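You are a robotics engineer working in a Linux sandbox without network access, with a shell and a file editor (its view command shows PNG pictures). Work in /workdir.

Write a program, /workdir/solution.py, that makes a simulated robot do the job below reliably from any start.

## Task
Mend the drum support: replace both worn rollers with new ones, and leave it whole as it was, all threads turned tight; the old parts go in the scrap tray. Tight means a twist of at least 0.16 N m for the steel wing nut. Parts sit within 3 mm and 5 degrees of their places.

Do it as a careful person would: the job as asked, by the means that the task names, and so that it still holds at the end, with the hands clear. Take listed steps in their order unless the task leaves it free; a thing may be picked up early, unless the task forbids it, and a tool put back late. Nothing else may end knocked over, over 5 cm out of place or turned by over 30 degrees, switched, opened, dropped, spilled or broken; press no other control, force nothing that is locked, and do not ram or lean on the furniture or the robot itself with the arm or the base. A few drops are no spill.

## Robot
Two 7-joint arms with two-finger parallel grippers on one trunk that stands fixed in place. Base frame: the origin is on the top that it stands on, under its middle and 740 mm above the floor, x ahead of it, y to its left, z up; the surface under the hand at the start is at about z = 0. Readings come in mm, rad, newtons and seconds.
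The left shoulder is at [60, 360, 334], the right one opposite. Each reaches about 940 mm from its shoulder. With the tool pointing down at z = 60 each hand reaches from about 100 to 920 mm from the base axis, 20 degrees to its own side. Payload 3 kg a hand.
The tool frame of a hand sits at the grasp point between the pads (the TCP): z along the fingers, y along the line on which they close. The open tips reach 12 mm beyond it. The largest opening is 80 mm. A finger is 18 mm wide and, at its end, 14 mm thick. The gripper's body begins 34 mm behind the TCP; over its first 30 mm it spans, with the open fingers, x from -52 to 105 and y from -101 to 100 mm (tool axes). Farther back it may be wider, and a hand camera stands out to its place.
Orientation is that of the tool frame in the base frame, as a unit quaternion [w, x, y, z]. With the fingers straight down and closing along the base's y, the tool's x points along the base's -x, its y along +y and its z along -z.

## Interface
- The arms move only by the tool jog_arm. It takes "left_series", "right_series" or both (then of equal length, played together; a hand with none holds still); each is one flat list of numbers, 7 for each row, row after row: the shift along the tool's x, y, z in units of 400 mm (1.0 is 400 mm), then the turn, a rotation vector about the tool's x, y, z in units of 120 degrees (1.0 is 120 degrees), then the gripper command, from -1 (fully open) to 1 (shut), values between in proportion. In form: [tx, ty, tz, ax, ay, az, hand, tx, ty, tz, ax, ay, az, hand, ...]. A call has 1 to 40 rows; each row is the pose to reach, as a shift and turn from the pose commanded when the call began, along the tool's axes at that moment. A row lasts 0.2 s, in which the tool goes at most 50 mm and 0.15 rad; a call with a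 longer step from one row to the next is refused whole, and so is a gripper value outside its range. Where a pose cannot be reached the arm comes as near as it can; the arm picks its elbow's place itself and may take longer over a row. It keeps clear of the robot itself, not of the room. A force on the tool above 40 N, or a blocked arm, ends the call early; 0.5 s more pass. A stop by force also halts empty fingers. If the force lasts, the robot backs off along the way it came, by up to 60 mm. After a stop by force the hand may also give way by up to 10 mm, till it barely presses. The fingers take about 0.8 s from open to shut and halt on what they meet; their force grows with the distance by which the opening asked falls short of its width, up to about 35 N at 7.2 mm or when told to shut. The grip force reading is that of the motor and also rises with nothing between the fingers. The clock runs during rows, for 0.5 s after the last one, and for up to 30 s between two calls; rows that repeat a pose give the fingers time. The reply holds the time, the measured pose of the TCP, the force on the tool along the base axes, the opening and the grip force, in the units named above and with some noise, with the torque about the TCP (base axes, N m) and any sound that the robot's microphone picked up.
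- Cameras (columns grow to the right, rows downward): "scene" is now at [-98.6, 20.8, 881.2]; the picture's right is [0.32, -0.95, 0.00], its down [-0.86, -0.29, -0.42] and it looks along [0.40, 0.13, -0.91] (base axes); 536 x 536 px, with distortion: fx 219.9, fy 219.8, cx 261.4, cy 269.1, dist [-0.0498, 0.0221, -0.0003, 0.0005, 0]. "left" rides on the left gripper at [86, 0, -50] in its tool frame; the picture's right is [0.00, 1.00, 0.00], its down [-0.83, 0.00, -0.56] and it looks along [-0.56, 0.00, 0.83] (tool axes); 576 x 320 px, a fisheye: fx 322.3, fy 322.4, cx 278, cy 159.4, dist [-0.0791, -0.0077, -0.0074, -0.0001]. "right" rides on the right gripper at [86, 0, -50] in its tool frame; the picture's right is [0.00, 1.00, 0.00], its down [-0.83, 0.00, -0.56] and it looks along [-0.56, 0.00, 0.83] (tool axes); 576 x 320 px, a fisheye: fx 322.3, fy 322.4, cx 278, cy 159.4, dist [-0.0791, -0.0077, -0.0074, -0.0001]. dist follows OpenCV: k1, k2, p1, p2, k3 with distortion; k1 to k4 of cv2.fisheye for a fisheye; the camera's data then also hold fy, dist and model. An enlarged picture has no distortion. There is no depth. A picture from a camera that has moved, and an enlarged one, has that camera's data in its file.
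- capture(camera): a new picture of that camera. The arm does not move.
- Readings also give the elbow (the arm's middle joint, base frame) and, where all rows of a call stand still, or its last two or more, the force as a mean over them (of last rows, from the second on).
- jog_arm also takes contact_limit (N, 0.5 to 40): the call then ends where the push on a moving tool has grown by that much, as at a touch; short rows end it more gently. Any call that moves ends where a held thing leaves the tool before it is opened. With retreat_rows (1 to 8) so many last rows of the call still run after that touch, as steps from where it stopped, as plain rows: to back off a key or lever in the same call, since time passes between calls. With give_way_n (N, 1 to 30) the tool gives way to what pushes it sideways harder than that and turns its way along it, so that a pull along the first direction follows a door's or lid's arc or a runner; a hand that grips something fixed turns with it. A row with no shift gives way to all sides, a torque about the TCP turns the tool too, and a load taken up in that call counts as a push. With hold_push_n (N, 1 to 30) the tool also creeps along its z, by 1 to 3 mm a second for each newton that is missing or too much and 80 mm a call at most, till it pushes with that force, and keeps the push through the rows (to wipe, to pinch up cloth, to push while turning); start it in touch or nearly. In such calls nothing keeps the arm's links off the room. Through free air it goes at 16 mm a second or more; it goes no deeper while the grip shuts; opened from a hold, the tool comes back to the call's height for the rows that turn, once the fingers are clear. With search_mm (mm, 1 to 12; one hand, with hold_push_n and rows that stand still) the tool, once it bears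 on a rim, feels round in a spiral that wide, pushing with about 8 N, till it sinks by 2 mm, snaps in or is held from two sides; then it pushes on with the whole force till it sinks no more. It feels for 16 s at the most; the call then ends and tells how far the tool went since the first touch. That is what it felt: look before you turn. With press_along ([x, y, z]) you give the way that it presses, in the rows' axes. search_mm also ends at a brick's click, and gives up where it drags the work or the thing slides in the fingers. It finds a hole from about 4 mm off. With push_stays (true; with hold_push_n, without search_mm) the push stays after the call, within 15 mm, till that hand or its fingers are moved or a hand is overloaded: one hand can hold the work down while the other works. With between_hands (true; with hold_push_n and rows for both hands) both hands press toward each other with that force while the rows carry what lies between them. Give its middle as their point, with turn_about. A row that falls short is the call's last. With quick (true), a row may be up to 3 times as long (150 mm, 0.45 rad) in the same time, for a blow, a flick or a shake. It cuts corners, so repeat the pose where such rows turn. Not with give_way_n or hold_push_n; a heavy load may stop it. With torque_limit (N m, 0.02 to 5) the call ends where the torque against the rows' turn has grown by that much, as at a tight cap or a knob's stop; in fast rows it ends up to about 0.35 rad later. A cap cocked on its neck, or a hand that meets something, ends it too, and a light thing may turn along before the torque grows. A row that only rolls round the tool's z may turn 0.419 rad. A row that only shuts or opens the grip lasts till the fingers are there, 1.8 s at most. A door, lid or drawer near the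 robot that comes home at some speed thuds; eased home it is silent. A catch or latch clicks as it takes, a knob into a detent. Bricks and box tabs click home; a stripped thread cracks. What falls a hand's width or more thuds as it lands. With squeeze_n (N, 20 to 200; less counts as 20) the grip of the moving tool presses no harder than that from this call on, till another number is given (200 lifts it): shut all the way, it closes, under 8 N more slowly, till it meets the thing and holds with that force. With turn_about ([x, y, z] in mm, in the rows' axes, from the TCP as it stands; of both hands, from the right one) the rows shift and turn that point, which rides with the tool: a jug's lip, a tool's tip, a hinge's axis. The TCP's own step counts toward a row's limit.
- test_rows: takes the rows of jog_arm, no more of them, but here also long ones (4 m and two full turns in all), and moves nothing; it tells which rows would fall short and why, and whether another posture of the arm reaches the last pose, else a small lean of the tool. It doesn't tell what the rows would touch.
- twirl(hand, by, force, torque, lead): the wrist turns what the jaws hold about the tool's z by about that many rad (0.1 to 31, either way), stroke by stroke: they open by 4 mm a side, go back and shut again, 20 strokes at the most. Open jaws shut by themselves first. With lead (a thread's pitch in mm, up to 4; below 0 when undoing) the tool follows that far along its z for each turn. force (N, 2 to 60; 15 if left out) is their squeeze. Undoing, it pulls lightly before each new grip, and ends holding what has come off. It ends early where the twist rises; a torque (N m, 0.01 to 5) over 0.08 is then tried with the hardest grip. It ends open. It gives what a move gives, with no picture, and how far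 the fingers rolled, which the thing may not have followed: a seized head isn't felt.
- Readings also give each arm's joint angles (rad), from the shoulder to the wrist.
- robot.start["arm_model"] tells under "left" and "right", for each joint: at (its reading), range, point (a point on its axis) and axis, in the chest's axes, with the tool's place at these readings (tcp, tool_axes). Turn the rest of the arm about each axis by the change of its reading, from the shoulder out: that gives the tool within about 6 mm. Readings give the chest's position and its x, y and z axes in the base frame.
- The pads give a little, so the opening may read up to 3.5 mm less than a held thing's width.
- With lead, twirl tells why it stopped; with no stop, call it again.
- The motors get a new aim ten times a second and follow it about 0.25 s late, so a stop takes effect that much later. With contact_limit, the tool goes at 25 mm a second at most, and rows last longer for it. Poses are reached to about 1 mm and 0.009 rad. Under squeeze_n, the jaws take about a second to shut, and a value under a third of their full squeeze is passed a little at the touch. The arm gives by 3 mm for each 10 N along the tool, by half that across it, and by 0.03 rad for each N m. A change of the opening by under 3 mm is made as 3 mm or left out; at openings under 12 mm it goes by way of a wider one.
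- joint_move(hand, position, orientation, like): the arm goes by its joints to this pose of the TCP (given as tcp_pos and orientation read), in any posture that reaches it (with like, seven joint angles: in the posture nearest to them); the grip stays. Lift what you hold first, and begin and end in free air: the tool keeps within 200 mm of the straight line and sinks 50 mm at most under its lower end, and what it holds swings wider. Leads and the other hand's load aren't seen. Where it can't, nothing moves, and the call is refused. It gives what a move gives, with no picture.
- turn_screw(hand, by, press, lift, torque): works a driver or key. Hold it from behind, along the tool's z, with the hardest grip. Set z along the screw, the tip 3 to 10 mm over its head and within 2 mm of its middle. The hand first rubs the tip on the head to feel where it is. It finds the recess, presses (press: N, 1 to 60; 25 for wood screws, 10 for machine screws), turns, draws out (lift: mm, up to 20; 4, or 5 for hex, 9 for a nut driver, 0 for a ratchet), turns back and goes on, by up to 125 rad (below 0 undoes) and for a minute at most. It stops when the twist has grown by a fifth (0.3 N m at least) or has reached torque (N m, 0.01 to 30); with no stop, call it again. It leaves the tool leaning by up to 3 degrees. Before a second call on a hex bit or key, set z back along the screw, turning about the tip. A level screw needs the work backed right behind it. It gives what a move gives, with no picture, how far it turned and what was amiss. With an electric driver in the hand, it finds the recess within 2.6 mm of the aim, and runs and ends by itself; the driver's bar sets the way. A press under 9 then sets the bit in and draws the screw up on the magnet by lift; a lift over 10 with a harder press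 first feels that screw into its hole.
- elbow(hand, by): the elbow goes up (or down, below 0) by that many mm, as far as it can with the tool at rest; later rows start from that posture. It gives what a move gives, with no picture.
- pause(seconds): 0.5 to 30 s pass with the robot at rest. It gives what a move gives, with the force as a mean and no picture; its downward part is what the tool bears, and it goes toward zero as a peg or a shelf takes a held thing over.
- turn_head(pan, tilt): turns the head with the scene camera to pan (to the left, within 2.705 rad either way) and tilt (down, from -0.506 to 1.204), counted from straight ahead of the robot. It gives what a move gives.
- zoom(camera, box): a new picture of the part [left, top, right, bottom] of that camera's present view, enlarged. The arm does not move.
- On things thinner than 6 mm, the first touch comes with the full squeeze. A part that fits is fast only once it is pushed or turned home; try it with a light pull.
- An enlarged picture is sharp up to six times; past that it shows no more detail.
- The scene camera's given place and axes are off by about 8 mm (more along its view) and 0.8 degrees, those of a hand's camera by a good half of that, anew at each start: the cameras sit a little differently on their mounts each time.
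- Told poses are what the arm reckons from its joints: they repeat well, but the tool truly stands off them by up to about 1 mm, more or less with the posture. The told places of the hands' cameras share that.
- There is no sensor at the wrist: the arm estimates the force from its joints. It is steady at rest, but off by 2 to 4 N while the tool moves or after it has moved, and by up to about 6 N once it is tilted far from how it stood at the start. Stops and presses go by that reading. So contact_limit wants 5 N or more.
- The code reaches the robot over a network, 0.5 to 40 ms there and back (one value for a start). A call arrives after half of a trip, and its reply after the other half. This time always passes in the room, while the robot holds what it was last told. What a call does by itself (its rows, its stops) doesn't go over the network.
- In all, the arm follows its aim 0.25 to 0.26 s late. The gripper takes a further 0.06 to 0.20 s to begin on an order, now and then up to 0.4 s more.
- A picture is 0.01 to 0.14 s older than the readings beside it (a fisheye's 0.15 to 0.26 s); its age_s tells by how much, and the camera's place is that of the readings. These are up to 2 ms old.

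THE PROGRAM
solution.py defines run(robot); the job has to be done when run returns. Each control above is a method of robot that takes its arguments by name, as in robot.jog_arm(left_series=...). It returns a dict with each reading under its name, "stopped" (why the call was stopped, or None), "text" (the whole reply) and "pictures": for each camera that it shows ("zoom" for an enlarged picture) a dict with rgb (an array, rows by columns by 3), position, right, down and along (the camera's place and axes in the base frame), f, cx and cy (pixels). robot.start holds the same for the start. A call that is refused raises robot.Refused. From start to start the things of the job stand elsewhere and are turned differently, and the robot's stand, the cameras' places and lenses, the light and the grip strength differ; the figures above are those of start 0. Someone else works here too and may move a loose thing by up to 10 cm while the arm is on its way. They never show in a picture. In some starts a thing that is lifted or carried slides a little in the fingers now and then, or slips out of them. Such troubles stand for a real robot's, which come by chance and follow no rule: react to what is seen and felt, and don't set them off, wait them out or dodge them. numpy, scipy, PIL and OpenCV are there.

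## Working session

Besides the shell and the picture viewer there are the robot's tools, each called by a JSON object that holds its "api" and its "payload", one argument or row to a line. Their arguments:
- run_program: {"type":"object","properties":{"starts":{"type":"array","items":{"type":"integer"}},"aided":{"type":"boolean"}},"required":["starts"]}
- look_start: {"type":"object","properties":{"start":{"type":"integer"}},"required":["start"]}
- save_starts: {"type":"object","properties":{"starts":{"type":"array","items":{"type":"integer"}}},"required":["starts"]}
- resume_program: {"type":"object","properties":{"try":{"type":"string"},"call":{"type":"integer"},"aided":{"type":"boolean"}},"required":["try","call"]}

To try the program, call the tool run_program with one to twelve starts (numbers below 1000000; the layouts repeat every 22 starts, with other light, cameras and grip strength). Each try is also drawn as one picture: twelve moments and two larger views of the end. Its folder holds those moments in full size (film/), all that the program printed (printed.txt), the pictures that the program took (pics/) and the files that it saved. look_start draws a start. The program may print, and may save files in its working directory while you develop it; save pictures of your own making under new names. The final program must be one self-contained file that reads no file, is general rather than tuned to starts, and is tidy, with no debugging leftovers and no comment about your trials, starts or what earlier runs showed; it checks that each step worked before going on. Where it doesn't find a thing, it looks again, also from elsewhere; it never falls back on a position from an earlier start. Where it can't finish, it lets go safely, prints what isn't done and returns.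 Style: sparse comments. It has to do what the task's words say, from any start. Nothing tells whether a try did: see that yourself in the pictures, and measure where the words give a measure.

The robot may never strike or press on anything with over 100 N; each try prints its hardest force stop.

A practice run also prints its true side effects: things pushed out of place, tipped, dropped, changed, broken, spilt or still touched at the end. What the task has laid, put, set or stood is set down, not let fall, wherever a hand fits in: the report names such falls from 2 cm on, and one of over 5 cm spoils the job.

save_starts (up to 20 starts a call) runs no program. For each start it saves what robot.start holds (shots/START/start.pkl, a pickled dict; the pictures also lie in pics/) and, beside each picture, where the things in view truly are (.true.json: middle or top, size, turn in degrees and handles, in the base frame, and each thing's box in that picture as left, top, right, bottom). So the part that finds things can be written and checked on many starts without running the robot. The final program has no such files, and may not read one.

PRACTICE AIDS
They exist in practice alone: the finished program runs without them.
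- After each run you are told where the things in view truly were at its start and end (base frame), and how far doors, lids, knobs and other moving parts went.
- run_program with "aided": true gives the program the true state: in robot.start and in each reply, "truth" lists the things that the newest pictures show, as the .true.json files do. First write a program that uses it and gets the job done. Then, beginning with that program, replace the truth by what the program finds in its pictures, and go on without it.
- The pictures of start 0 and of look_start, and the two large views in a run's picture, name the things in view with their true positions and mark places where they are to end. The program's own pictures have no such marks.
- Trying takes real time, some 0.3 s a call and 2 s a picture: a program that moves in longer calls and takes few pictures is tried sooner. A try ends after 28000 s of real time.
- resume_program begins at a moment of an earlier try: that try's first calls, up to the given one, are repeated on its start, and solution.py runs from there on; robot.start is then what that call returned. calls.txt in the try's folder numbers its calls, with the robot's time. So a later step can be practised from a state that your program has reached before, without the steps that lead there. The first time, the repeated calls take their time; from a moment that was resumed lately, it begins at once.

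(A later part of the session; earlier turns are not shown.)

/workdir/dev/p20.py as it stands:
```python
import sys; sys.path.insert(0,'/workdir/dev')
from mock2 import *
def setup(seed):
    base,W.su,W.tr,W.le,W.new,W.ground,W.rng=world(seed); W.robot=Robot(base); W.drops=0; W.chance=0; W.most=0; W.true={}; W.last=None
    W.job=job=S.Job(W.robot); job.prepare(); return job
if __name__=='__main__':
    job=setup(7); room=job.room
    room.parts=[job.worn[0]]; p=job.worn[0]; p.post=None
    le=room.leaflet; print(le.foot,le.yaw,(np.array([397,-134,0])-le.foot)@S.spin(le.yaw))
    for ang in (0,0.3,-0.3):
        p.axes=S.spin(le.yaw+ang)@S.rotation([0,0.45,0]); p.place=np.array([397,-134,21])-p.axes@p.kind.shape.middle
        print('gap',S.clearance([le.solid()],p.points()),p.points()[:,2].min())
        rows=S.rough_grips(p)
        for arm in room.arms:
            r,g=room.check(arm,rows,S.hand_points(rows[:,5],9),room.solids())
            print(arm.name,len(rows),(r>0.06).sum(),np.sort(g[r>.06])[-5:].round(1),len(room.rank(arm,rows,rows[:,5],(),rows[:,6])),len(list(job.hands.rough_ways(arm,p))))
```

```bash
cd /workdir; ls runs | tail -8; cat dev/rep.py; cat dev/trace.py; cat dev/bardrops.py
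```

```text
056_start36
056_start39
057_start14
057_start21
057_start26
057_start30
057_start35
057_start42
import sys,json,re,glob,os,numpy as np
def report(run,verbose=False):
    T=open(run+'/trace.txt').read().split('\n'); out=[]; lows={}
    def low(k,v): lows[k]=min(lows.get(k,9),v)
    for t in T:
        w=t.split()
        if not w: continue
        if w[0]=='spot' and w[2]=='True': low('spot',float(w[3]))
        elif w[0]=='held': low('held',float(w[2]))
        elif w[0]=='tray' and w[2]=='True': low('tray',float(w[3]))
        elif w[0]=='whole' and w[2]=='True': low('whole',float(w[3]))
        elif w[0]=='calibrate': low('cal',float(w[-1]))
        elif w[0]=='lower':
            if abs(float(w[2]))>2.0: out.append(t)
        elif w[0]=='tight':
            if not 80.4<float(w[-1])<81.3: out.append(t)
        elif w[0] in('locate','closed','nut','torque') or 'Next:' in t and not re.search('find|stand',t) or 'it sank' in t or 'is mended' in t: pass
        elif w[0]=='examine' and not verbose: pass
        else: out.append(t)
    moved=[]
    if os.path.exists(run+'/log.json'):
        first={}
        for l in json.load(open(run+'/log.json')):
            for t in l['truth'] or []:
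                if t['name'] in('scrap tray','drum support leaflet','idler pulley') and 'centre' in t:
                    c=np.array(t['centre']); f=first.setdefault(t['name'],c)
                    if np.linalg.norm(c-f)>2.5: moved.append((l['n'],t['name'],(c-f).tolist())); first[t['name']]=c
    print('==',run,lows,'MOVED '+str(moved) if moved else '')
    for t in out: print('   ',t.strip()[:170])
if __name__=='__main__':
    for p in sys.argv[1:]:
        if p!='-v':
            for run in sorted(glob.glob(f'runs/{p}*'),key=lambda r:(r[:8],int(r.split('start')[1]))): report(run,'-v' in sys.argv)


# ================================================================ practice tracing
import json, pickle, time as _time
LOG, _STATE = [], {}
NAMES = {"wing nut": "steel wing nut", "tie bar": "tie bar", "sleeve": "spacer sleeve", "worn roller": "worn roller", "new roller": "new roller"}
_log = open('trace.txt', 'w')
def say(*a):
    print(*a, file=_log, flush=True)
def R(x, n=1):
    return np.round(np.asarray(x, float), n).tolist()

class Spy:
    def __init__(self, robot):
        self._r, self.start, self.Refused, self.n, self.truth, self.pics = robot, robot.start, robot.Refused, 0, {}, 0
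    def __getattr__(self, name):
        f = getattr(self._r, name)
        def call(**k):
            self.n += 1
            try:
                r = f(**k)
            except self.Refused as e:
                say('  REFUSED', self.n, name, e); raise
            if r.get('truth'): self.truth = r['truth']
            elif r.get('pictures'): self.truth = []
            if r.get('stopped') and not ("on the row's line" in r['stopped'] or 'torque grew' in r['stopped']): say('  stop', self.n, r['stopped'][:150])
            if name == 'test_rows' and 'fall short' in r['text']: say('  test', self.n, r['text'][:160])
            for line in r.get('text', '').split('\n'):
                if any(w in line for w in ('sound', 'heard', 'thud', 'crack', 'click')): say('  SOUND', self.n, line[:120])
            if 'torque_limit' in k and r.get('stopped'): say('  torque', r['left_wrist_torque'][2], r['right_wrist_torque'][2], r['stopped'][:18])
            return r
        return call

def truth_of(kind, near):
    T = [t for t in (SPY.truth or []) if t['name'] == NAMES[kind.name] and 'centre' in t]
    return min(T, key=lambda t: np.linalg.norm(np.array(t['centre']) - near), default=None)

def versus(part):
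    t = truth_of(part.kind, part.centre)
    own = f"{R(part.centre)} tilt {math.degrees(math.acos(min(1, part.axes[2, 2]))):.0f}"
    return own + (f" err {R(part.centre - t['centre'])} true tilt {t['tilt']}" if t else '')

def wrap_method(cls, name, after):
    f = cls.__dict__[name]; static = isinstance(f, staticmethod); f = f.__func__ if static else f
    def g(*a, **k):
        r = f(*a, **k); after(r, *a, **k); return r
    setattr(cls, name, staticmethod(g) if static else g)

def wrap_function(name, after):
    f = globals()[name]
    def g(*a, **k):
        r = f(*a, **k); after(r, *a, **k); return r
    globals()[name] = g

def _view(r, self, picture, arm):
    if 'SPY' in globals() and hasattr(self, 'first'):
        LOG.append(dict(n=SPY.n, arm=arm and arm.name, tcp=arm and arm.tcp.tolist(), axes=arm and arm.axes.tolist(), width=arm and arm.width, error=self.errors.get(arm, np.zeros(6)).tolist(), truth=SPY.truth))
        json.dump(LOG, open('log.json', 'w'))
wrap_method(Cameras, 'view', _view)
wrap_function('locate', lambda r, views, sw, *a: say('  locate', sw[0][0], round(r[0], 2), R(r[1][:2], 0), round(math.degrees(r[2]))))
wrap_function('calibrate', lambda r, *a: say('  calibrate', SPY.n, R(r[0].centre), R(r[1][:3]), R(np.degrees(r[1][3:]), 2), round(r[2], 2)))
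wrap_function('match', lambda r, *a, **k: _STATE.update(score=round(r[0][0], 2)))
wrap_function('tinted', lambda r, *a, **k: _STATE.update(tint=round(float(r), 2)))
wrap_function('fit_edges', lambda r, *a, **k: _STATE.update(edges=round(r[1], 2)))
wrap_method(Eyes, 'gauge', lambda r, s, arm: say('  nut yaws', R(np.degrees(wrap(np.array(r) - arm.support.yaw, PI)))))
wrap_method(Eyes, 'spot_tray', lambda r, s, *a: say('  tray', SPY.n, r, _STATE.get('score'), R(s.room.tray.centre[:2]), round(math.degrees(s.room.tray.yaw), 1)))
wrap_method(Eyes, 'spot', lambda r, s, arm, part, play: say('  spot', SPY.n, r, _STATE['score'], _STATE['tint'], versus(part)))
wrap_method(Eyes, 'held', lambda r, s, arm: say('  held', SPY.n, _STATE['score'], R((arm.load.place - arm.aim) @ spin(arm.pose[3]) + UP * arm.load.kind.grip), versus(arm.load)))
wrap_method(Eyes, 'is_bare', lambda r, *a: r or say('  NOT BARE', SPY.n))
wrap_method(Eyes, 'whole', lambda r, *a: say('  whole', SPY.n, r, _STATE['edges'], _STATE['tint']))
wrap_method(Eyes, 'examine', lambda r, s, views, part, c, play, pitch: say('  examine', SPY.n, len(views), R(c, 0), 'credit', round(r[0], 2), R(r[2] + r[1] @ part.kind.shape.middle, 0), 'tilt', round(math.degrees(math.acos(min(1, r[1][2, 2]))))))
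wrap_method(Eyes, 'inspect', lambda r, s, part, *a: say('  inspect', SPY.n, r, versus(part), 'post', part.post))
wrap_method(Hands, 'lower', lambda r, arm, z: say('  lower', SPY.n, round(r, 1)))
wrap_method(Hands, 'close_on', lambda r, s, arm, part, pose, *a: say('  closed', SPY.n, arm.name, R(pose, 2), arm.width))
wrap_method(Hands, 'screw_on', lambda r, s, arm, nut, post: say('  tight at', SPY.n, round(nut.place[2], 2)))
_print, _run = print, run
def print(*a, **k):
    if 'file' in k: return _print(*a, **k)
    say(SPY.n, *a)
    if a[0] != 'Next:': _print(SPY.n, *a)
def run(robot):
    global SPY
    SPY = Spy(robot)
    return (globals().get('experiment') or _run)(SPY)

def swing(arm):
    _, _, pivots, _ = (v[0] for v in arm.chain.forward(arm.joints[None]))
    q, ok = arm.chain.joints_for(arm.pose[None]); model = arm.chain.forward(q)[2][0]
    return np.linalg.norm(pivots[3] - model[3]), pivots[3]
def _swing(r, arm, reply):
    if 'SPY' not in globals() or not hasattr(arm, 'pose') or not hasattr(arm, 'opening'): return
    keep = arm.pose, arm.aim, arm.aim_axes; arm.resync(); d, e = swing(arm); pose = arm.pose; arm.pose, arm.aim, arm.aim_axes = keep
    last = _STATE.get(('swing', arm.name), 0); _STATE['swing', arm.name] = d
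    if abs(d - last) > 60: say('  swing', SPY.n, arm.name, round(last), '->', round(d), 'elbow', R(e, 0), 'pose', R(pose, 1), 'j', R(arm.joints, 1))
wrap_method(Arm, 'read', _swing)
wrap_method(Room, 'unwind', lambda r, s, arm: say('  UNWIND', SPY.n, arm.name, R(arm.pose, 1), R(arm.joints, 1)))

# ================================================================ practice: let go of carried parts on purpose
DROP_CHANCE, DROP_MOST, DROP_KINDS = 1.0, 3, ['tie bar']
_play, _drops = Arm.play, []
def _dropping_play(self, poses, openings, **options):
    poses = np.array(poses, float)
    rng = _STATE.setdefault('rng', np.random.default_rng(int(abs(SPY.start['left_tcp_pos'][0]) * 10) + 1))
    part = self.load
    rising = part and poses[-1, 2] > self.pose[2] + 15
    going = part and np.linalg.norm(poses[-1, :2] - self.pose[:2]) > 60
    if (rising or going) and not options and np.all(np.array(openings) == 0) and len(_drops) < DROP_MOST \
            and (DROP_KINDS is None or part.kind.name in DROP_KINDS) and rng.random() < DROP_CHANCE / 2:
        k = int(rng.integers(max(1, len(poses) // 3), len(poses) + 1)) if rising else int(rng.integers(1, min(len(poses), 6) + 1))
        _drops.append(part)
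        wide = min(80, self.width + 8)
        say('  DROP', SPY.n, part.kind.name, R(poses[k - 1], 0))
        self.load = None
        _play(self, [*poses[:k], poses[k - 1]], [0] * (k - 1) + [wide] * 2)
        self.load = part
        jog = self.robot.jog_arm
        self.robot.jog_arm = lambda **kw: dict(jog(**kw), stopped='stopped in row 1: the held thing left the tool')
        try:
            return _play(self, [poses[k - 1]], 0)
        finally:
            del self.robot.jog_arm
    return _play(self, poses, openings, **options)
Arm.play = _dropping_play
wrap_method(Hands, 'drag', lambda r, s, arm, part: say('  DRAG', SPY.n, r, arm.name))
wrap_method(Hands, 'tip_back', lambda r, s, arm, part: say('  TIP', SPY.n, r, arm.name))
wrap_method(Hands, 'put_on', lambda r, s, arm, part, post: say('  PUT', SPY.n, arm.name, part.kind.name))
```

```bash
cd /workdir; cat runs/057_start14/printed.txt | cut -c1-220 | head -150
```

```text
138 Setback: the wing nut slipped out of the right hand
249 Setback: the tie bar slipped out of the right hand
290 Setback: the tie bar is slipping out of the right hand
337 Setback: the right arm finds no way to its next place
339 Setback: the right arm finds no way to its next place
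341 Setback: the right arm finds no way to its next place
343 Setback: the right arm finds no way to its next place
345 Setback: the right arm finds no way to its next place
347 Setback: the right arm finds no way to its next place
349 Setback: the right arm finds no way to its next place
351 Setback: the right arm finds no way to its next place
353 Setback: the right arm finds no way to its next place
355 Setback: the right arm finds no way to its next place
357 Setback: the right arm finds no way to its next place
357 Stopped: too much has gone wrong.
357 Not done: stand the wing nut on the table; stand the tie bar on the table; take off the sleeve; take off the worn roller; take off the worn roller; put the worn roller in the scrap tray; put the worn roller in the sc
```

```bash
cd /workdir; grep -v "locate\|torque" runs/057_start14/trace.txt | cut -c1-230 | sed -n 1,130p
```

```text
  test 11 right hand would fall short: row 4, 5 (row 4: the arm would meet the other arm; short by 5.0 mm and 0.0 rad; no clear posture reaches the last pose from here; i
  test 12 right hand would fall short: row 4, 5 (row 4: the arm would meet the other arm; short by 5.0 mm and 0.0 rad; no clear posture reaches the last pose from here; i
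  calibrate 38 [315.0, 270.0, 0.0] [-1.9, 0.8, -4.4] [-0.36, -0.22, 0.29] 0.69
  nut yaws [0.0, 0.1]
  swing 42 right 42 -> 108 elbow [35.0, -476.0, 638.0] pose [455.9, -256.0, 500.9, 0.3, -0.0] j [1.0, -0.6, -0.5, 2.1, -0.3, 1.5, 0.3]
  swing 43 right 108 -> 14 elbow [-2.0, -391.0, 653.0] pose [456.2, -255.9, 500.7, 0.3, -0.0] j [0.4, -0.5, -0.1, 2.1, -0.0, 1.5, 0.0]
  calibrate 62 [315.9, 270.4, 0.0] [-1.7, -4.8, 9.5] [-0.01, -0.41, -0.34] 0.68
  nut yaws [-0.1, 0.1]
  tray 67 True 0.6 [438.1, 561.1] 98.8
67 Next: take off the wing nut
  closed 80 right [315.06, 360.05, 95.5, 1.96, 0.0] 19.7
  stop 138 stopped in row 5 (right hand): the held thing left the tool; the commanded pose is now the measured one
138 Setback: the wing nut slipped out of the right hand
138 Next: find the wing nut
  examine 155 3 [195.0, 235.0, 10.0] credit 0.82 [189.0, 239.0, 10.0] tilt 3
  examine 155 3 [184.0, 245.0, 10.0] credit 0.82 [189.0, 239.0, 10.0] tilt 3
  examine 155 2 [8.0, 128.0, 10.0] credit 0.54 [4.0, 132.0, 15.0] tilt 88
  examine 155 2 [360.0, 133.0, 10.0] credit 0.97 [341.0, 137.0, 17.0] tilt 51
  examine 155 2 [318.0, 365.0, 77.0] credit 0.71 [316.0, 375.0, 71.0] tilt 132
  examine 155 1 [24.0, 128.0, 10.0] credit 0.89 [36.0, 136.0, 15.0] tilt 53
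  examine 155 2 [19.0, 85.0, 10.0] credit 0.53 [25.0, 77.0, 23.0] tilt 92
  examine 170 3 [189.0, 239.0, 10.0] credit 1.84 [189.0, 239.0, 11.0] tilt 0
  inspect 170 True [189.2, 239.5, 11.0] tilt 0 err [-0.8, 0.5, -0.0] true tilt 0 post None
170 Next: take off the wing nut
  closed 176 right [314.91, 180.05, 95.5, 1.97, 0.0] 19.7
  lower 238 -0.6
241 Next: take off the tie bar
  closed 247 right [314.99, 270.05, 95.0, 1.57, 0.0] 5.8
  DROP 247 tie bar [315.0, 270.0, 119.0, 2.0, 0.0]
249 Setback: the tie bar slipped out of the right hand
251 Next: find the tie bar
  examine 265 3 [313.0, 195.0, 84.0] credit 1.29 [314.0, 270.0, 70.0] tilt 180
  swing 273 right 82 -> 17 elbow [161.0, -150.0, 563.0] pose [303.7, 257.0, 164.8, 0.9, -0.0] j [1.1, 0.5, 0.1, 1.8, -0.1, 0.9, 0.4]
  examine 281 3 [314.0, 270.0, 70.0] credit 1.49 [314.0, 271.0, 71.0] tilt 179
  inspect 281 True [314.5, 270.8, 70.7] tilt 179 err [-0.5, -0.2, -15.3] true tilt 0 post None
281 Next: stand the tie bar on the table
  closed 287 right [314.36, 295.83, 76.71, 1.57, 0.0] 27.8
  DROP 288 tie bar [314.0, 296.0, 93.0, 2.0, 0.0]
290 Setback: the tie bar is slipping out of the right hand
  stop 291 stopped in row 1 (right hand): the held thing left the tool; the commanded pose is now the measured one
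  DROP 293 tie bar [297.0, 225.0, 146.0, 2.0, -0.0]
295 Next: find the tie bar
  examine 307 3 [221.0, 235.0, 10.0] credit 1.18 [219.0, 218.0, 9.0] tilt 128
  examine 320 3 [219.0, 218.0, 9.0] credit 1.33 [220.0, 219.0, 9.0] tilt 127
  inspect 320 True [220.0, 218.7, 9.0] tilt 127 err [0.0, -0.3, 1.0] true tilt 126 post None
320 Next: stand the tie bar on the table
  TIP 320 False right
  TIP 320 False left
  TIP 320 False right
  TIP 320 False left
  closed 325 right [315.06, 360.05, 73.0, 2.46, 0.0] 20.2
  lower 332 -0.1
335 Next: stand the wing nut on the table
  TIP 335 False right
  TIP 335 False left
  test 336 right hand would fall short: row 4 (row 4: the arm would meet the robot's body; short by 84.0 mm and 0.0 rad; no clear posture reaches the last pose from here; 
  test 337 right hand would fall short: row 5 (row 5: the arm would meet the robot's body; short by 84.0 mm and 0.0 rad; no clear posture reaches the last pose from here; 
337 Setback: the right arm finds no way to its next place
337 Next: stand the wing nut on the table
  TIP 337 False right
  TIP 337 False left
  test 338 right hand would fall short: row 4 (row 4: the arm would meet the robot's body; short by 84.0 mm and 0.0 rad; no clear posture reaches the last pose from here; 
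  test 339 right hand would fall short: row 5 (row 5: the arm would meet the robot's body; short by 84.0 mm and 0.0 rad; no clear posture reaches the last pose from here; 
339 Setback: the right arm finds no way to its next place
339 Next: stand the wing nut on the table
  TIP 339 False right
  TIP 339 False left
  test 340 right hand would fall short: row 4 (row 4: the arm would meet the robot's body; short by 84.0 mm and 0.0 rad; no clear posture reaches the last pose from here; 
  test 341 right hand would fall short: row 4 (row 4: the arm would meet the robot's body; short by 84.0 mm and 0.0 rad; no clear posture reaches the last pose from here; 
341 Setback: the right arm finds no way to its next place
341 Next: stand the wing nut on the table
  TIP 341 False right
  TIP 341 False left
  test 342 right hand would fall short: row 4 (row 4: the arm would meet the robot's body; short by 84.0 mm and 0.0 rad; no clear posture reaches the last pose from here; 
  test 343 right hand would fall short: row 4 (row 4: the arm would meet the robot's body; short by 84.0 mm and 0.0 rad; no clear posture reaches the last pose from here; 
343 Setback: the right arm finds no way to its next place
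343 Next: stand the wing nut on the table
  TIP 343 False right
  TIP 343 False left
  test 344 right hand would fall short: row 4 (row 4: the arm would meet the robot's body; short by 84.0 mm and 0.0 rad; no clear posture reaches the last pose from here; 
  test 345 right hand would fall short: row 4 (row 4: the arm would meet the robot's body; short by 84.0 mm and 0.0 rad; no clear posture reaches the last pose from here; 
345 Setback: the right arm finds no way to its next place
345 Next: stand the wing nut on the table
  TIP 345 False right
  TIP 345 False left
  test 346 right hand would fall short: row 4 (row 4: the arm would meet the robot's body; short by 84.0 mm and 0.0 rad; no clear posture reaches the last pose from here; 
  test 347 right hand would fall short: row 4 (row 4: the arm would meet the robot's body; short by 84.0 mm and 0.0 rad; no clear posture reaches the last pose from here; 
347 Setback: the right arm finds no way to its next place
347 Next: stand the wing nut on the table
  TIP 347 False right
  TIP 347 False left
  test 348 right hand would fall short: row 4 (row 4: the arm would meet the robot's body; short by 84.0 mm and 0.0 rad; no clear posture reaches the last pose from here; 
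  test 349 right hand would fall short: row 5 (row 5: the arm would meet the robot's body; short by 84.0 mm and 0.0 rad; no clear posture reaches the last pose from here; 
349 Setback: the right arm finds no way to its next place
349 Next: stand the wing nut on the table
  TIP 349 False right
  TIP 349 False left
  test 350 right hand would fall short: row 4 (row 4: the arm would meet the robot's body; short by 84.0 mm and 0.0 rad; no clear posture reaches the last pose from here; 
  test 351 right hand would fall short: row 4 (row 4: the arm would meet the robot's body; short by 84.0 mm and 0.0 rad; no clear posture reaches the last pose from here; 
351 Setback: the right arm finds no way to its next place
351 Next: stand the wing nut on the table
  TIP 351 False right
  TIP 351 False left
  test 352 right hand would fall short: row 4 (row 4: the arm would meet the robot's body; short by 84.0 mm and 0.0 rad; no clear posture reaches the last pose from here; 
  test 353 right hand would fall short: row 4 (row 4: the arm would meet the robot's body; short by 84.0 mm and 0.0 rad; no clear posture reaches the last pose from here; 
353 Setback: the right arm finds no way to its next place
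353 Next: stand the wing nut on the table
  TIP 353 False right
  TIP 353 False left
  test 354 right hand would fall short: row 4 (row 4: the arm would meet the robot's body; short by 84.0 mm and 0.0 rad; no clear posture reaches the last pose from here; 
  test 355 right hand would fall short: row 4 (row 4: the arm would meet the robot's body; short by 84.0 mm and 0.0 rad; no clear posture reaches the last pose from here; 
355 Setback: the right arm finds no way to its next place
355 Next: stand the wing nut on the table
  TIP 355 False right
  TIP 355 False left
  test 356 right hand would fall short: row 4 (row 4: the arm would meet the robot's body; short by 84.0 mm and 0.0 rad; no clear posture reaches the last pose from here; 
  test 357 right hand would fall short: row 5 (row 5: the arm would meet the robot's body; short by 84.0 mm and 0.0 rad; no clear posture reaches the last pose from here; 
357 Setback: the right arm finds no way to its next place
357 Stopped: too much has gone wrong.
357 Not done: stand the wing nut on the table; stand the tie bar on the table; take off the sleeve; take off the worn roller; take off the worn roller; put the worn roller in the scrap tray; put the worn roller in the scrap tray; 
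```

```bash
cd /workdir; cat src/c_tint.py; sed -n 120,251p src/c_view.py; ls dev; ls runs/057_start14 runs/057_start14/pics | head -30
```

```text
# ---------------------------------------------------------------- finding things by their colours

# Bounds on log red/green, log blue/green and log green, each counted from the table's own.
TINTS = dict(table=[(-0.1, 0.075), (-0.12, 0.11), (-9, 9)], brown=[(0.19, 0.48), (-0.25, 0.09), (-1.3, 0.45)],
             brass=[(0.03, 0.6), (-9, -0.3), (-9, 9)], black=[(0.03, 0.3), (0.0, 0.4), (-9, -0.65)],
             cream=[(0.08, 0.24), (0.02, 0.2), (0.0, 9)], blue=[(-9, 0.03), (0.3, 9), (-9, 9)],
             red=[(0.5, 9), (-9, 9), (-9, 9)], steel=[(0.03, 0.22), (0.09, 0.33), (-0.9, 9)],
             paper=[(0.06, 0.26), (0.05, 0.3), (-0.25, 9)])


def chroma(rgb):
    red, green, blue = np.moveaxis(np.log(cv2.GaussianBlur(rgb.astype(np.float32), (0, 0), 0.8) + 4), -1, 0)
    return np.dstack([red - green, blue - green, green])


def table_colour(rgb, share=0.02):
    """The chroma of the green table top, if it fills that share of the picture."""
    colours = chroma(rgb).reshape(-1, 3)
    red, blue, light = colours.T
    green = (red + blue < -0.19) & (red > -0.3) & (red < 0.16) & (blue < -0.07) & (light > 3.5)
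    for _ in range(3):
        if green.mean() < 0.01:
            return None
        table = np.median(colours[green], 0)
        green = (np.hypot(red - table[0], blue - table[1]) < 0.08) & (light > 3.5)
    return table if green.mean() > share and table[0] + table[1] < -0.15 else None


def tint(view, name):
    """From 0 to 1, how much each pixel has that tint; with a leading minus, how much it lacks it."""
    if name not in view.cache:
        if name[0] == "-":
            view.cache[name] = 1 - tint(view, name[1:])
        else:
            colours, (low, high) = chroma(view.rgb) - view.table, np.transpose(TINTS[name])
            margin = (np.minimum(colours - low, high - colours) / (0.05, 0.06, 0.2)).min(-1)
            view.cache[name] = np.clip(0.5 + margin, 0, 1).astype(np.float32)
    return view.cache[name]


def tint_at(views, name, points):
    return np.max([sample(tint(view, name), view.project(points)) for view in views], 0)


def rate(views, swatches, places, yaws):
    """How well swatches, each a tint and its points, fit at each of the places with each of the yaws."""
    turns = spin(yaws).swapaxes(1, 2)
    shares = [tint_at(views, name, places[:, None, None] + points @ turns).mean(-1) for name, points in swatches]
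    return np.mean(shares, 0)


def locate(views, swatches, places, yaws):
    """The best fit of the swatches near any of the places and yaws: score, place and yaw."""
    yaws = np.array(yaws, float)
    if len(places) > 1500:
        places = places[np.argsort(-rate(views, swatches[:1], places, yaws[:1])[:, 0])[:1500]]
    for pitch in (4, 2, 1, 0):
        scores = rate(views, swatches, places, yaws)
        weights = np.exp((scores - scores.max()) / 0.004) if pitch < 2 else scores == scores.max()
        i, j = np.unravel_index(scores.argmax(), scores.shape)
        weights = weights * (flat_distance(places, places[i]) < 15)[:, None] * (np.abs(yaws - yaws[j]) < 0.2)
        place, yaw = np.average(places, 0, weights.sum(1)), np.average(yaws, 0, weights.sum(0))
        places = place + grid(span(3, 1), span(3, 1), [0]) * pitch
        yaws = yaw + span(3 if len(yaws) > 1 else 0, 1) * pitch * 0.008
    return scores.max(), place, yaw


def ring(radius, z, count=12):
    return heading(np.arange(count) * 2 * PI / count) * radius + UP * z


def outline(x, y, z):
    return np.vstack([grid(np.linspace(-x, x, 9)[1:-1], [-y, y], [z]), grid([-x, x], np.linspace(-y, y, 7)[1:-1], [z])])


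SUPPORT_SWATCHES = [
    ("blue", grid([-6, 6], [0], [88])), ("blue", grid(np.linspace(-70, 70, 8), [-8, 8], [81])),
    ("-blue", grid(np.linspace(-70, 70, 8), [-21, 21], [81])), ("red", ring(6, 56, 4) + (0, 45, 0)),
    ("brown", np.vstack([ring(22, 50)[[2, 3, 4, 8, 9, 10]] + (x, 0, 0) for x in (-HALF_SPAN, HALF_SPAN)])),
    ("-table", outline(124, 49, PLATE_TOP) + (0, 17, 0)), ("table", outline(138, 63, 10) + (0, 17, 0))]
TRAY_SWATCHES = [("red", ring(25, 20, 6)), ("red", outline(83, 53, Tray.RIM)), ("-red", outline(93, 63, Tray.RIM))]
ROLLER_SWATCHES = [("black", ring(25, 22)), ("cream", ring(11, 29)), ("table", ring(40, 15))]
LEAFLET_SWATCHES = [
    ("-table", ring(5, 5, 3)), ("paper", on_sheet(np.linspace(-190, 190, 9), [6])),
    ("paper", on_sheet([-203, 203], np.linspace(15, 285, 6))),
    ("table", on_sheet(np.linspace(-190, 190, 9), [0]) - (0, 10, 0)),
    ("table", on_sheet([-222, 222], np.linspace(0, 120, 5))),
    ("paper", on_sheet(np.linspace(-150, 150, 4), [60, 130, 200, 280]))]


def table_top(views):
    """Rows of x, y, bare radius and distance from the table's edge, for places on the table."""
    xs, ys = np.arange(-200, 900, 4.0), np.arange(-800, 800, 4.0)
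    plane = grid(xs, ys, [0]).reshape(len(xs), len(ys), 3)
    bare = (cv2.GaussianBlur(tint_at(views, "table", plane), (0, 0), 1) > 0.5).astype(np.uint8)
    count, labels, sizes, _ = cv2.connectedComponentsWithStats(cv2.morphologyEx(bare, cv2.MORPH_OPEN, np.ones((5, 5))))
    if count < 2:
        raise Trouble("the table is not to be seen")
    bare = (labels == 1 + sizes[1:, 4].argmax()).astype(np.uint8)
    hull = cv2.fillConvexPoly(np.zeros_like(bare), cv2.convexHull(cv2.findNonZero(bare)), 1)
    hull[[0, -1]] = hull[:, [0, -1]] = 0
    rooms = [4 * cv2.distanceTransform(mask, cv2.DIST_L2, 5) for mask in (bare, hull)]
    ground = np.dstack([plane[..., :2], *rooms])[::4, ::4].reshape(-1, 4)
    return ground[ground[:, 3] > 0]


def evidence(view, kind, known):
    """Where the picture has the tint of that kind, leaving out the known things, each given by its points."""
    image = tint(view, kind.tint).copy()
    if kind.tint == "steel":
        xx, xy, yy = np.moveaxis(cv2.GaussianBlur(view.gradients(0.7), (0, 0), 4), -1, 0)
        corners = np.sqrt(np.maximum((xx + yy) / 2 - np.hypot((xx - yy) / 2, xy), 0))
        image *= corners / (corners + 0.05)
    for points in known:
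        if ((points - view.position) @ view.axes[:, 2]).min() > 20:
            hull = cv2.convexHull(view.project(points).clip(-2000, 2000).round().astype(np.int32))
            cv2.fillConvexPoly(image, hull, 0)
            cv2.polylines(image, [hull], True, 0, 4)
    return image


def tinted(views, kind, axes, place, solids):
    """The share of a part in that pose that shows the tint of its kind."""
    points = place + kind.shape.core() @ axes.T
    values = np.concatenate([tint_at([view], kind.tint, points)[view.shows(points, solids)] for view in views])
    return values.sum() / (len(values) + 1)


def suspects(views, kind, places, known, solids):
    """Of the places, those where the views show something of that kind's tint; likeliest first."""
    size = 2.5 if kind.lean else 1.0
    probes = places[:, None] + np.vstack([np.eye(3), -np.eye(3), np.zeros(3)]) * (4, 4, 3) * size
    votes = np.array([sample(evidence(view, kind, known), view.project(probes)).mean(1) for view in views])
    total, found = votes.sum(0), []
    while len(found) < 60 and total.max() > 0.1:
        i = total.argmax()
        total[np.linalg.norm(places - places[i], axis=1) < 14 * size] = 0
        seen = np.array([view.shows(places[i, None], solids, start=14)[0] for view in views])
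        found.append((np.sqrt(votes[seen, i]).sum() / (seen.sum() + 0.7) + 0.1 * (places[i, 2] < 24), i))
    return [(score, places[i]) for score, i in sorted(found, reverse=True) if score > 0.3]


def lie_of_bar(views, start, known):
    """The middle, yaw and pitch of the line near start along which the views show the tie bar's blue."""
    images = [cv2.GaussianBlur(evidence(view, BAR, known), (0, 0), 5 * view.scale(start)) - 0.3 for view in views]
    random = np.random.default_rng(0)
    best, spread = np.array([*start, 0, 0]), np.array([60, 60, 25, 2, 0.3])
    for _ in range(14):
        guesses = best + spread * random.normal(size=(4000, 5))
        along = heading(guesses[:, 3]) * np.cos(guesses[:, 4:]) + UP * np.sin(guesses[:, 4:])
        points = guesses[:, None, :3] + along[:, None] * np.linspace(-108, 108, 19)[:, None]
        scores = sum(sample(image, view.project(points)) for view, image in zip(views, images)).sum(1)
        guesses = guesses[np.argsort(np.maximum(-points[..., 2].min(1), 0) - scores)[:40]]
        best, misses = guesses[0], guesses - guesses[0]
        misses[:, 3] = wrap(misses[:, 3], PI)
        spread = 1.3 * np.sqrt((misses ** 2).mean(0))
    return best[:3], best[3], best[4]
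def search(views, shape, turns, centre, shifts, pitch, solids=()):
    """How well the shape matches with each of the turns and its middle at each of the shifts from centre."""
    scores = np.zeros((len(turns), len(shifts)))
    rows = np.vstack([shifts.T, np.ones(len(shifts))]).astype(np.float32)
    for view in views:
        small, maps = edge_maps(view, centre, 1.15 * shape.radius + np.linalg.norm(shifts, axis=1).max(), pitch, solids)
        points, seen = shape.edges((view.position - centre) @ turns + shape.middle)
        points = centre + (points - shape.middle) @ turns.swapaxes(1, 2)
        pixels, normals = small.normals(points, shape.tangents @ turns.swapaxes(1, 2))
        layers = np.round(np.arctan2(normals[..., 1], normals[..., 0]) * 8 / PI).astype(np.int32) % 8
        slopes = [small.project(points + step) - pixels for step in np.eye(3)]
        slopes = np.stack([*slopes, pixels + 0.5], -1).astype(np.float32)
        side = maps.shape[1]
        for i in range(len(turns)):
            u, v = np.clip(slopes[i, seen[i]].swapaxes(0, 1) @ rows, 0, side - 1).astype(np.int32)
            scores[i] += maps.take((layers[i, seen[i], None] * side + v) * side + u).sum(0) / (seen[i].sum() + 10)
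    lowest = centre[2] + shifts[:, 2] + (turns[:, 2] @ (shape.points - shape.middle).T).min(1)[:, None]
    return scores / len(views) - 0.04 * np.maximum(-lowest - 4, 0)  # nothing lies below the table top


def seen_edges(view, shape, axes, place, solids):
    """The edge points of a shape that the view shows, and their tangents, in the shape's own frame."""
    points, seen = (value[0] for value in shape.edges((view.position - place)[None] @ axes))
    seen[seen] = view.shows(place + points[seen] @ axes.T, solids)
    return points[seen], shape.tangents[seen]


def nearest_edges(view, points, tangents, reach):
    """For each point: its pixel, its normal, how far along that the picture has an edge, and how surely."""
    pixels, normals = view.normals(points, tangents)
    length = max(reach * view.scale(points.mean(0)), 1.5)
    steps = np.linspace(-1, 1, 25)
    trail = pixels[:, None] + normals[:, None] * length * steps[:, None]
    size, sure = edge_response(sample(view.gradients(length / 7), trail), normals[:, None])
    before, here, after = size[:, :-2], size[:, 1:-1], size[:, 2:]
    sure = sure[:, 1:-1] * ((here >= before) & (here > after))
    best = np.arange(len(points)), (sure * here ** 0.3 * np.exp(-2 * steps[1:-1] ** 2)).argmax(1)
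    peak = (after - before)[best] / np.maximum(2 * (2 * here - before - after)[best], 1e-9)
    return pixels, normals, length * (steps[1:-1][best[1]] + np.clip(peak, -1, 1) / 12), sure[best]


def fit_edges(sightings, spread, reaches, solids=(), start=None):
    """Find the parameters that lay shapes on the edges in pictures, and a score from 0 to 1.

    sightings(parameters) lists (view, shape, axes, place); the parameters are 0, give or take spread.
    """
    spread = np.array(spread, float)
    found = np.zeros(len(spread)) if start is None else start
    for reach in reaches:
        nudged = [sightings(found + 0.001 * step) for step in np.diag(spread)]
        slopes, errors, weights = [], [], []
        for i, (view, shape, axes, place) in enumerate(sightings(found)):
            points, tangents = seen_edges(view, shape, axes, place, solids)
            if len(points) < 5:
                continue
            world = place + points @ axes.T
            pixels, normals, error, sure = nearest_edges(view, world, tangents @ axes.T, reach)
            moved = np.array([other.project(at + points @ turned.T)
                              for other, _, turned, at in (each[i] for each in nudged)])
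            slopes.append(((moved - pixels) * normals).sum(-1).T / 0.001 / view.scale(world.mean(0)))
            errors.append(error / view.scale(world.mean(0)))
            weights.append(sure)
        if not slopes:
            return found, 0.0
        slopes, errors, weights = np.vstack(slopes), np.concatenate(errors), np.concatenate(weights)
        step = np.zeros(len(spread))
        for tolerance in (0.8, 0.5, 0.3, 0.2):
            weighted = slopes.T * weights / ((errors - slopes @ step) ** 2 + (tolerance * reach) ** 2) / 4
            step = np.linalg.solve(weighted @ slopes + np.eye(len(step)), weighted @ errors - found / spread)
        found = found + step * spread
    miss = (errors - slopes @ step) / (0.5 * reaches[-1])
    return found, float((weights * np.exp(-miss ** 2)).sum() / (len(miss) + 20))


def match(views, shape, turns, centre, shifts, spread, solids=(), pitch=1.0, tries=3, frame=np.eye(3), finest=1.0):
    """Search for a shape and refine the best matches. A list of (score, axes, place), best first.

    spread is the play of its middle and of its turn along the frame's axes.
    """
    scores = search(views, shape, turns, centre, shifts, pitch, solids)
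    results = []
    for _ in range(tries):
        i, j = np.unravel_index(scores.argmax(), scores.shape)
        alike = np.linalg.norm(turns - turns[i], axis=(1, 2)) < 0.55
        scores[np.ix_(alike, np.linalg.norm(shifts - shifts[j], axis=1) < 5 * pitch)] = -1

        def sightings(change):
            axes = rotation(frame @ change[3:]) @ turns[i]
            place = centre + shifts[j] + frame @ change[:3] - axes @ shape.middle
            return [(view, shape, axes, place) for view in views]
        change, score = fit_edges(sightings, spread, np.geomspace(3 * pitch, finest, 5), solids)
        results.append((score, *sightings(change)[0][2:]))
        if scores.max() < 0:
            break
    return sorted(results, key=lambda result: -result[0])


def calibrate(sights, support):
    """From views of the support's ends, each (view, post): where it stands, the camera's error, and a score."""
    stack = stack_shape()
    spread = np.array([20, 20, 0.05, 6, 6, 6, 0.008, 0.008, 0.008])

    def sightings(found):
        true = Support(support.centre[:2] + found[:2], support.yaw + found[2])
        return [(view.corrected(found[3:]), stack, spin(true.yaw + PI * (1 - post)), true.post(post))
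                for view, post in sights]

    def apparent(view, place):
        return (place + stack.middle - view.position) @ view.axes
    seen = []
    for view, _, axes, place in sightings(np.zeros(9)):
        shifts = grid(span(30, 2.5), span(30, 2.5), [0]) + grid([0], [0], span(12, 6))[:, None] @ view.axes.T
        turns = spin(span(0.1, 0.05)) @ axes
        _, _, place = match([view], stack, turns, place + stack.middle, shifts.reshape(-1, 3),
                            [5, 5, 5, 0.01, 0.01, 0.05], pitch=1.3)[0]
        seen.append(apparent(view, place))

    def misses(found):
        now = [apparent(view, place) for view, _, _, place in sightings(found)]
        return np.concatenate([((np.array(now) - seen) * (1, 1, 0.5)).ravel(), found / spread])
    first = least_squares(misses, np.zeros(9), loss="soft_l1", x_scale=spread).x
    found, score = fit_edges(sightings, spread, (2.5, 2, 1.5, 1.2, 1.2), start=first)
    return Support(support.centre[:2] + found[:2], support.yaw + found[2]), found[3:], score


def any_turns(kind):
    """Turns that cover every way in which a small part can lie."""
    count = 130
    z = 1 - (np.arange(count) + 0.5) / count * (1 if kind.round else 2)
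    angles = np.column_stack([np.arange(count) * 2.39996, np.arccos(z), np.zeros(count)])
    turns = Rotation.from_euler("ZYZ", angles).as_matrix()
    return turns if kind.round else (turns[:, None] @ spin(np.arange(9) * PI / 9)).reshape(-1, 3, 3)
bar2.py
bardrops.py
barfit.py
cal.py
cast.py
col.py
col2.py
corners.py
drops.py
e1.py
e10.py
e11.py
e12.py
e13.py
e14.py
e15.py
e16.py
e17.py
e18.py
e19.py
e2.py
e20.py
e3.py
e4.py
e5.py
e6.py
e7.py
e8.py
e9.py
ed.py
fing.py
flip.py
flip2.py
kin.py
lg.py
lg2.py
lib0.py
look1.py
m3.py
meas1.py
meas2.py
meas3.py
mock.py
mock2.py
near.py
old_t_eyes.py
p14.py
p15.py
p20.py
p21.py
p22.py
p23.py
p24.py
p25.py
p26.py
p27.py
p28.py
pv.py
rep.py
shapefit.py
surv.py
sus.py
sus2.py
t1.py
t2.py
trace.py
tv.py
runs/057_start14:
calls.txt
film
film.png
log.json
pics
printed.txt
solution.py
trace.txt

runs/057_start14/pics:
000_left.json
000_left.png
000_right.json
000_right.png
000_scene.json
000_scene.png
007_scene.json
007_scene.png
008_zoom.json
008_zoom.png
009_zoom.json
009_zoom.png
010_zoom.json
010_zoom.png
011_zoom.json
011_zoom.png
019_right.json
019_right.png
025_zoom.json
```

```bash
cd /workdir; cat dev/lg2.py; cat dev/p25.py; cat dev/ed.py; ls runs/057_start14/pics | grep png | tr '\n' ' '; grep -l "DROP.*tie bar" runs/*/trace.txt | tr '\n' ' '
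```

```text
import json,glob,sys,numpy as np
def entries(run):
    L=json.load(open(f'{run}/log.json'))
    P=[p for p in sorted(glob.glob(f'{run}/pics/*.png'),key=lambda p:int(p.split('/')[-1].split('_')[0])) if not p.split('/')[-1].startswith('000_')]
    for l,p in zip(L,P): l['png']=p
    return L
def pic(run,n): return [l for l in entries(run) if l['n']==n][0]
if __name__=='__main__':
    print(' '.join(pic(sys.argv[1],int(n))['png'] for n in sys.argv[2:]))
import sys; sys.path.insert(0,'/workdir/dev')
from p20 import *
with contextlib.redirect_stdout(io.StringIO()): job=setup(17)
room=job.room; le=room.leaflet; print(le.foot,np.degrees(le.yaw))
p=S.Part(S.SLEEVE,(637.6,200.3,0)); q=S.Part(S.SLEEVE,(711,285,0))
room.parts=[p,q,S.Part(S.WORN,(622,333,4)),S.Part(S.WORN,(681,368,4))]
for dx in (0,4,8):
    le.foot=le.foot-4*S.heading(le.yaw+np.pi/2)*(dx>0)
    print((p.centre-le.foot)@S.spin(le.yaw))
    rows=S.rough_grips(p); rows=rows[room.jaws_clear(rows,rows[:,5],[p])]
    for arm in room.arms:
        r,g=room.check(arm,rows,S.hand_points(rows[:,5],9),room.solids())
        ok=r>.06; o=np.argsort(-g[ok].min(1))[:5]
        print(arm.name,len(rows),ok.sum(),len(room.rank(arm,rows,rows[:,5],(),rows[:,6])),len(list(job.hands.rough_ways(arm,p))))
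        print(np.round(np.c_[rows[ok][o],g[ok][o]],2))
def sub(f,a,b,n=1):
    f={'A':'src/a_core.py','B':'src/b_arms.py','P':'src/b_plan.py','V':'src/c_view.py','C':'src/c_tint.py','E':'src/c_eyes.py','H':'src/d_hands.py','J':'src/e_job.py','T':'dev/trace.py'}.get(f,f)
    s=open(f).read(); assert s.count(a)==n,(f,a,s.count(a)); open(f,'w').write(s.replace(a,b))
def cut(f,a,z,b):
    f={'A':'src/a_core.py','B':'src/b_arms.py','P':'src/b_plan.py','V':'src/c_view.py','C':'src/c_tint.py','E':'src/c_eyes.py','H':'src/d_hands.py','J':'src/e_job.py','T':'dev/trace.py'}.get(f,f)
    s=open(f).read(); i=s.index(a); j=s.index(z,i+1) if z else len(s); open(f,'w').write(s[:i]+b+s[j:])
000_left.png 000_right.png 000_scene.png 007_scene.png 008_zoom.png 009_zoom.png 010_zoom.png 011_zoom.png 019_right.png 025_zoom.png 034_zoom.png 039_zoom.png 044_zoom.png 057_zoom.png 064_zoom.png 068_zoom.png 074_zoom.png 080_left.png 171_right.png 177_right.png 185_right.png 191_zoom.png 198_zoom.png 202_zoom.png 274_right.png 294_right.png 300_right.png 305_right.png 310_right.png 317_right.png 322_right.png 340_right.png 345_right.png 350_right.png 354_right.png 360_right.png 364_right.png 374_right.png runs/028_start12/trace.txt runs/028_start17/trace.txt runs/057_start14/trace.txt runs/057_start26/trace.txt runs/057_start30/trace.txt runs/057_start35/trace.txt runs/057_start42/trace.txt 
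```

```bash
cd /workdir; grep -h -A12 "Setback: the tie bar" runs/0[2-5]*/trace.txt | grep "inspect" | cut -c1-150 | head -80
```

```text
  inspect 273 True [738.4, 391.8, 10.0] tilt 0 err [-0.6, 1.8, 0.0] true tilt 0 post None
  inspect 224 True [384.6, -221.9, 70.5] tilt 180 err [-0.4, 1.1, -15.5] true tilt 0 post None
  inspect 251 True [666.9, -381.5, 10.0] tilt 0 err [-0.1, 0.5, 0.0] true tilt 0 post None
  inspect 225 True [376.3, 311.8, 10.0] tilt 0 err [-0.7, 0.8, 0.0] true tilt 0 post None
  inspect 271 True [407.6, 560.3, 10.0] tilt 0 err [1.6, 0.3, 0.0] true tilt 0 post None
  inspect 517 True [386.5, 445.7, -5.9] tilt 179 err [0.5, -0.3, -15.9] true tilt 0 post None
  inspect 538 True [386.4, 445.5, 10.0] tilt 0 err [0.4, -0.5, 0.0] true tilt 0 post None
  inspect 239 True [372.4, 208.4, 70.7] tilt 180 err [-6.6, -7.6, -15.3] true tilt 0 post None
  inspect 267 True [734.1, 453.8, 10.0] tilt 0 err [0.1, -1.2, 0.0] true tilt 0 post None
  inspect 721 True [442.6, 92.0, 10.0] tilt 0 err [-0.4, 1.0, 0.0] true tilt 0 post None
  inspect 749 True [474.4, 122.5, 10.0] tilt 0 err [-0.6, 0.5, 0.0] true tilt 0 post None
  inspect 890 True [421.9, 450.0, 10.0] tilt 0 err [-0.1, 1.0, 0.0] true tilt 0 post None
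  inspect 281 True [314.5, 270.8, 70.7] tilt 179 err [-0.5, -0.2, -15.3] true tilt 0 post None
  inspect 320 True [220.0, 218.7, 9.0] tilt 127 err [0.0, -0.3, 1.0] true tilt 126 post None
  inspect 245 True [309.5, 320.1, 10.0] tilt 0 err [-0.5, -0.9, 0.0] true tilt 0 post None
  inspect 498 True [310.5, 321.4, 10.0] tilt 0 err [0.5, 0.4, 0.0] true tilt 0 post None
  inspect 541 True [312.0, 323.0, 10.0] tilt 0 err [-0.0, -0.0, 0.0] true tilt 0 post None
  inspect 443 True [390.7, 436.2, 10.0] tilt 0 err [0.7, 1.2, 0.0] true tilt 0 post None
  inspect 487 True [379.6, 359.2, 13.3] tilt 168 err [3.6, 1.2, -15.7] true tilt 12 post None
  inspect 537 True [387.6, 539.7, 10.0] tilt 0 err [0.6, 1.7, 0.0] true tilt 0 post None
  inspect 450 True [408.5, 65.7, 10.0] tilt 0 err [-0.5, -0.3, 0.0] true tilt 0 post None
  inspect 475 True [407.6, 63.8, 10.0] tilt 0 err [-0.4, -0.2, 0.0] true tilt 0 post None
  inspect 508 True [407.5, 63.6, 10.0] tilt 0 err [-0.5, -0.4, 0.0] true tilt 0 post None
  inspect 540 True [406.5, 63.9, 10.0] tilt 0 err [-0.5, -0.1, 0.0] true tilt 0 post None
  inspect 248 True [343.7, 181.1, 70.4] tilt 179 err [0.7, 0.1, -15.6] true tilt 0 post None
  inspect 522 True [359.0, 609.9, 10.0] tilt 0 err [1.0, 1.9, 0.0] true tilt 0 post None
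  inspect 562 True [349.9, 535.5, 7.5] tilt 126 err [0.9, 1.5, -0.5] true tilt 126 post None
  inspect 594 True [356.9, 611.0, 7.1] tilt 126 err [0.9, 1.0, -0.9] true tilt 126 post None
```

```bash
cd /workdir; cat dev/p20.py | head -40; cat dev/bar2.py | head -60; for f in runs/0[2-5]*/trace.txt; do grep -B2 "inspect.*tilt 1[67][0-9] err\|inspect.*tilt 180 err" $f | grep "inspect" | grep -- "-15\.[0-9]\]" | sed "s|^|$f|"; done | cut -c1-150
```

```text
import sys; sys.path.insert(0,'/workdir/dev')
from mock2 import *
def setup(seed):
    base,W.su,W.tr,W.le,W.new,W.ground,W.rng=world(seed); W.robot=Robot(base); W.drops=0; W.chance=0; W.most=0; W.true={}; W.last=None
    W.job=job=S.Job(W.robot); job.prepare(); return job
if __name__=='__main__':
    job=setup(7); room=job.room
    room.parts=[job.worn[0]]; p=job.worn[0]; p.post=None
    le=room.leaflet; print(le.foot,le.yaw,(np.array([397,-134,0])-le.foot)@S.spin(le.yaw))
    for ang in (0,0.3,-0.3):
        p.axes=S.spin(le.yaw+ang)@S.rotation([0,0.45,0]); p.place=np.array([397,-134,21])-p.axes@p.kind.shape.middle
        print('gap',S.clearance([le.solid()],p.points()),p.points()[:,2].min())
        rows=S.rough_grips(p)
        for arm in room.arms:
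            r,g=room.check(arm,rows,S.hand_points(rows[:,5],9),room.solids())
            print(arm.name,len(rows),(r>0.06).sum(),np.sort(g[r>.06])[-5:].round(1),len(room.rank(arm,rows,rows[:,5],(),rows[:,6])),len(list(job.hands.rough_ways(arm,p))))
import sys; sys.path.insert(0,'/workdir/dev')
from pv import *
from lg2 import entries
S=module(['a_core','c_view','c_tint']); np.set_printoptions(suppress=True,linewidth=200,precision=2)
run='runs/040_start26'; L=entries(run)
for ns in ((497,501,505),(508,513,517)):
    V=[]
    for l in L:
        if l['n'] in ns:
            v=view_of(S,l); v.table=S.table_colour(v.rgb); V.append(v.corrected(np.array(l['error'])))
    centre,yaw,slope=S.lie_of_bar(V,np.array([386,446,9.]),[])
    print(centre,np.degrees([yaw,slope]))
    angles = S.grid(yaw + S.span(0.03, 0.03), S.span(0.05, 0.05) - slope, np.arange(20) * np.pi / 10)
    turns = S.Rotation.from_euler("ZYX", angles).as_matrix()
    shifts = S.grid(S.span(16, 4), S.span(9, 3), S.span(12, 3)) @ S.spin(yaw).T
    res=S.match(V,S.BAR.shape,turns,centre,shifts,[5,5,5,.3,.3,.3],[],1.5,6,finest=1.5)
    for sc,ax,pl in res: print('  ',round(sc,2),pl+ax@S.BAR.shape.middle,round(np.degrees(np.arccos(ax[2,2]))),round(S.tinted(V,S.BAR,ax,pl,[]),2))
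    ax=S.spin(np.radians(-117)); pl=np.array([386.4,445.5,0])
    print('true',S.fit_edges(lambda f:[(v,S.BAR.shape,S.rotation(f[3:])@ax,pl+f[:3]) for v in V],[5,5,5,.3,.3,.3],(2,1.5,1.5)))
save('/tmp/a.png',draw(S,[(v,S.BAR.shape,ax,pl) for v in V]),2,1)
runs/028_start12/trace.txt  inspect 224 True [384.6, -221.9, 70.5] tilt 180 err [-0.4, 1.1, -15.5] true tilt 0 post None
runs/040_start26/trace.txt  inspect 517 True [386.5, 445.7, -5.9] tilt 179 err [0.5, -0.3, -15.9] true tilt 0 post None
runs/051_start26/trace.txt  inspect 239 True [372.4, 208.4, 70.7] tilt 180 err [-6.6, -7.6, -15.3] true tilt 0 post None
runs/057_start14/trace.txt  inspect 281 True [314.5, 270.8, 70.7] tilt 179 err [-0.5, -0.2, -15.3] true tilt 0 post None
runs/057_start30/trace.txt  inspect 487 True [379.6, 359.2, 13.3] tilt 168 err [3.6, 1.2, -15.7] true tilt 12 post None
runs/057_start42/trace.txt  inspect 248 True [343.7, 181.1, 70.4] tilt 179 err [0.7, 0.1, -15.6] true tilt 0 post None
```

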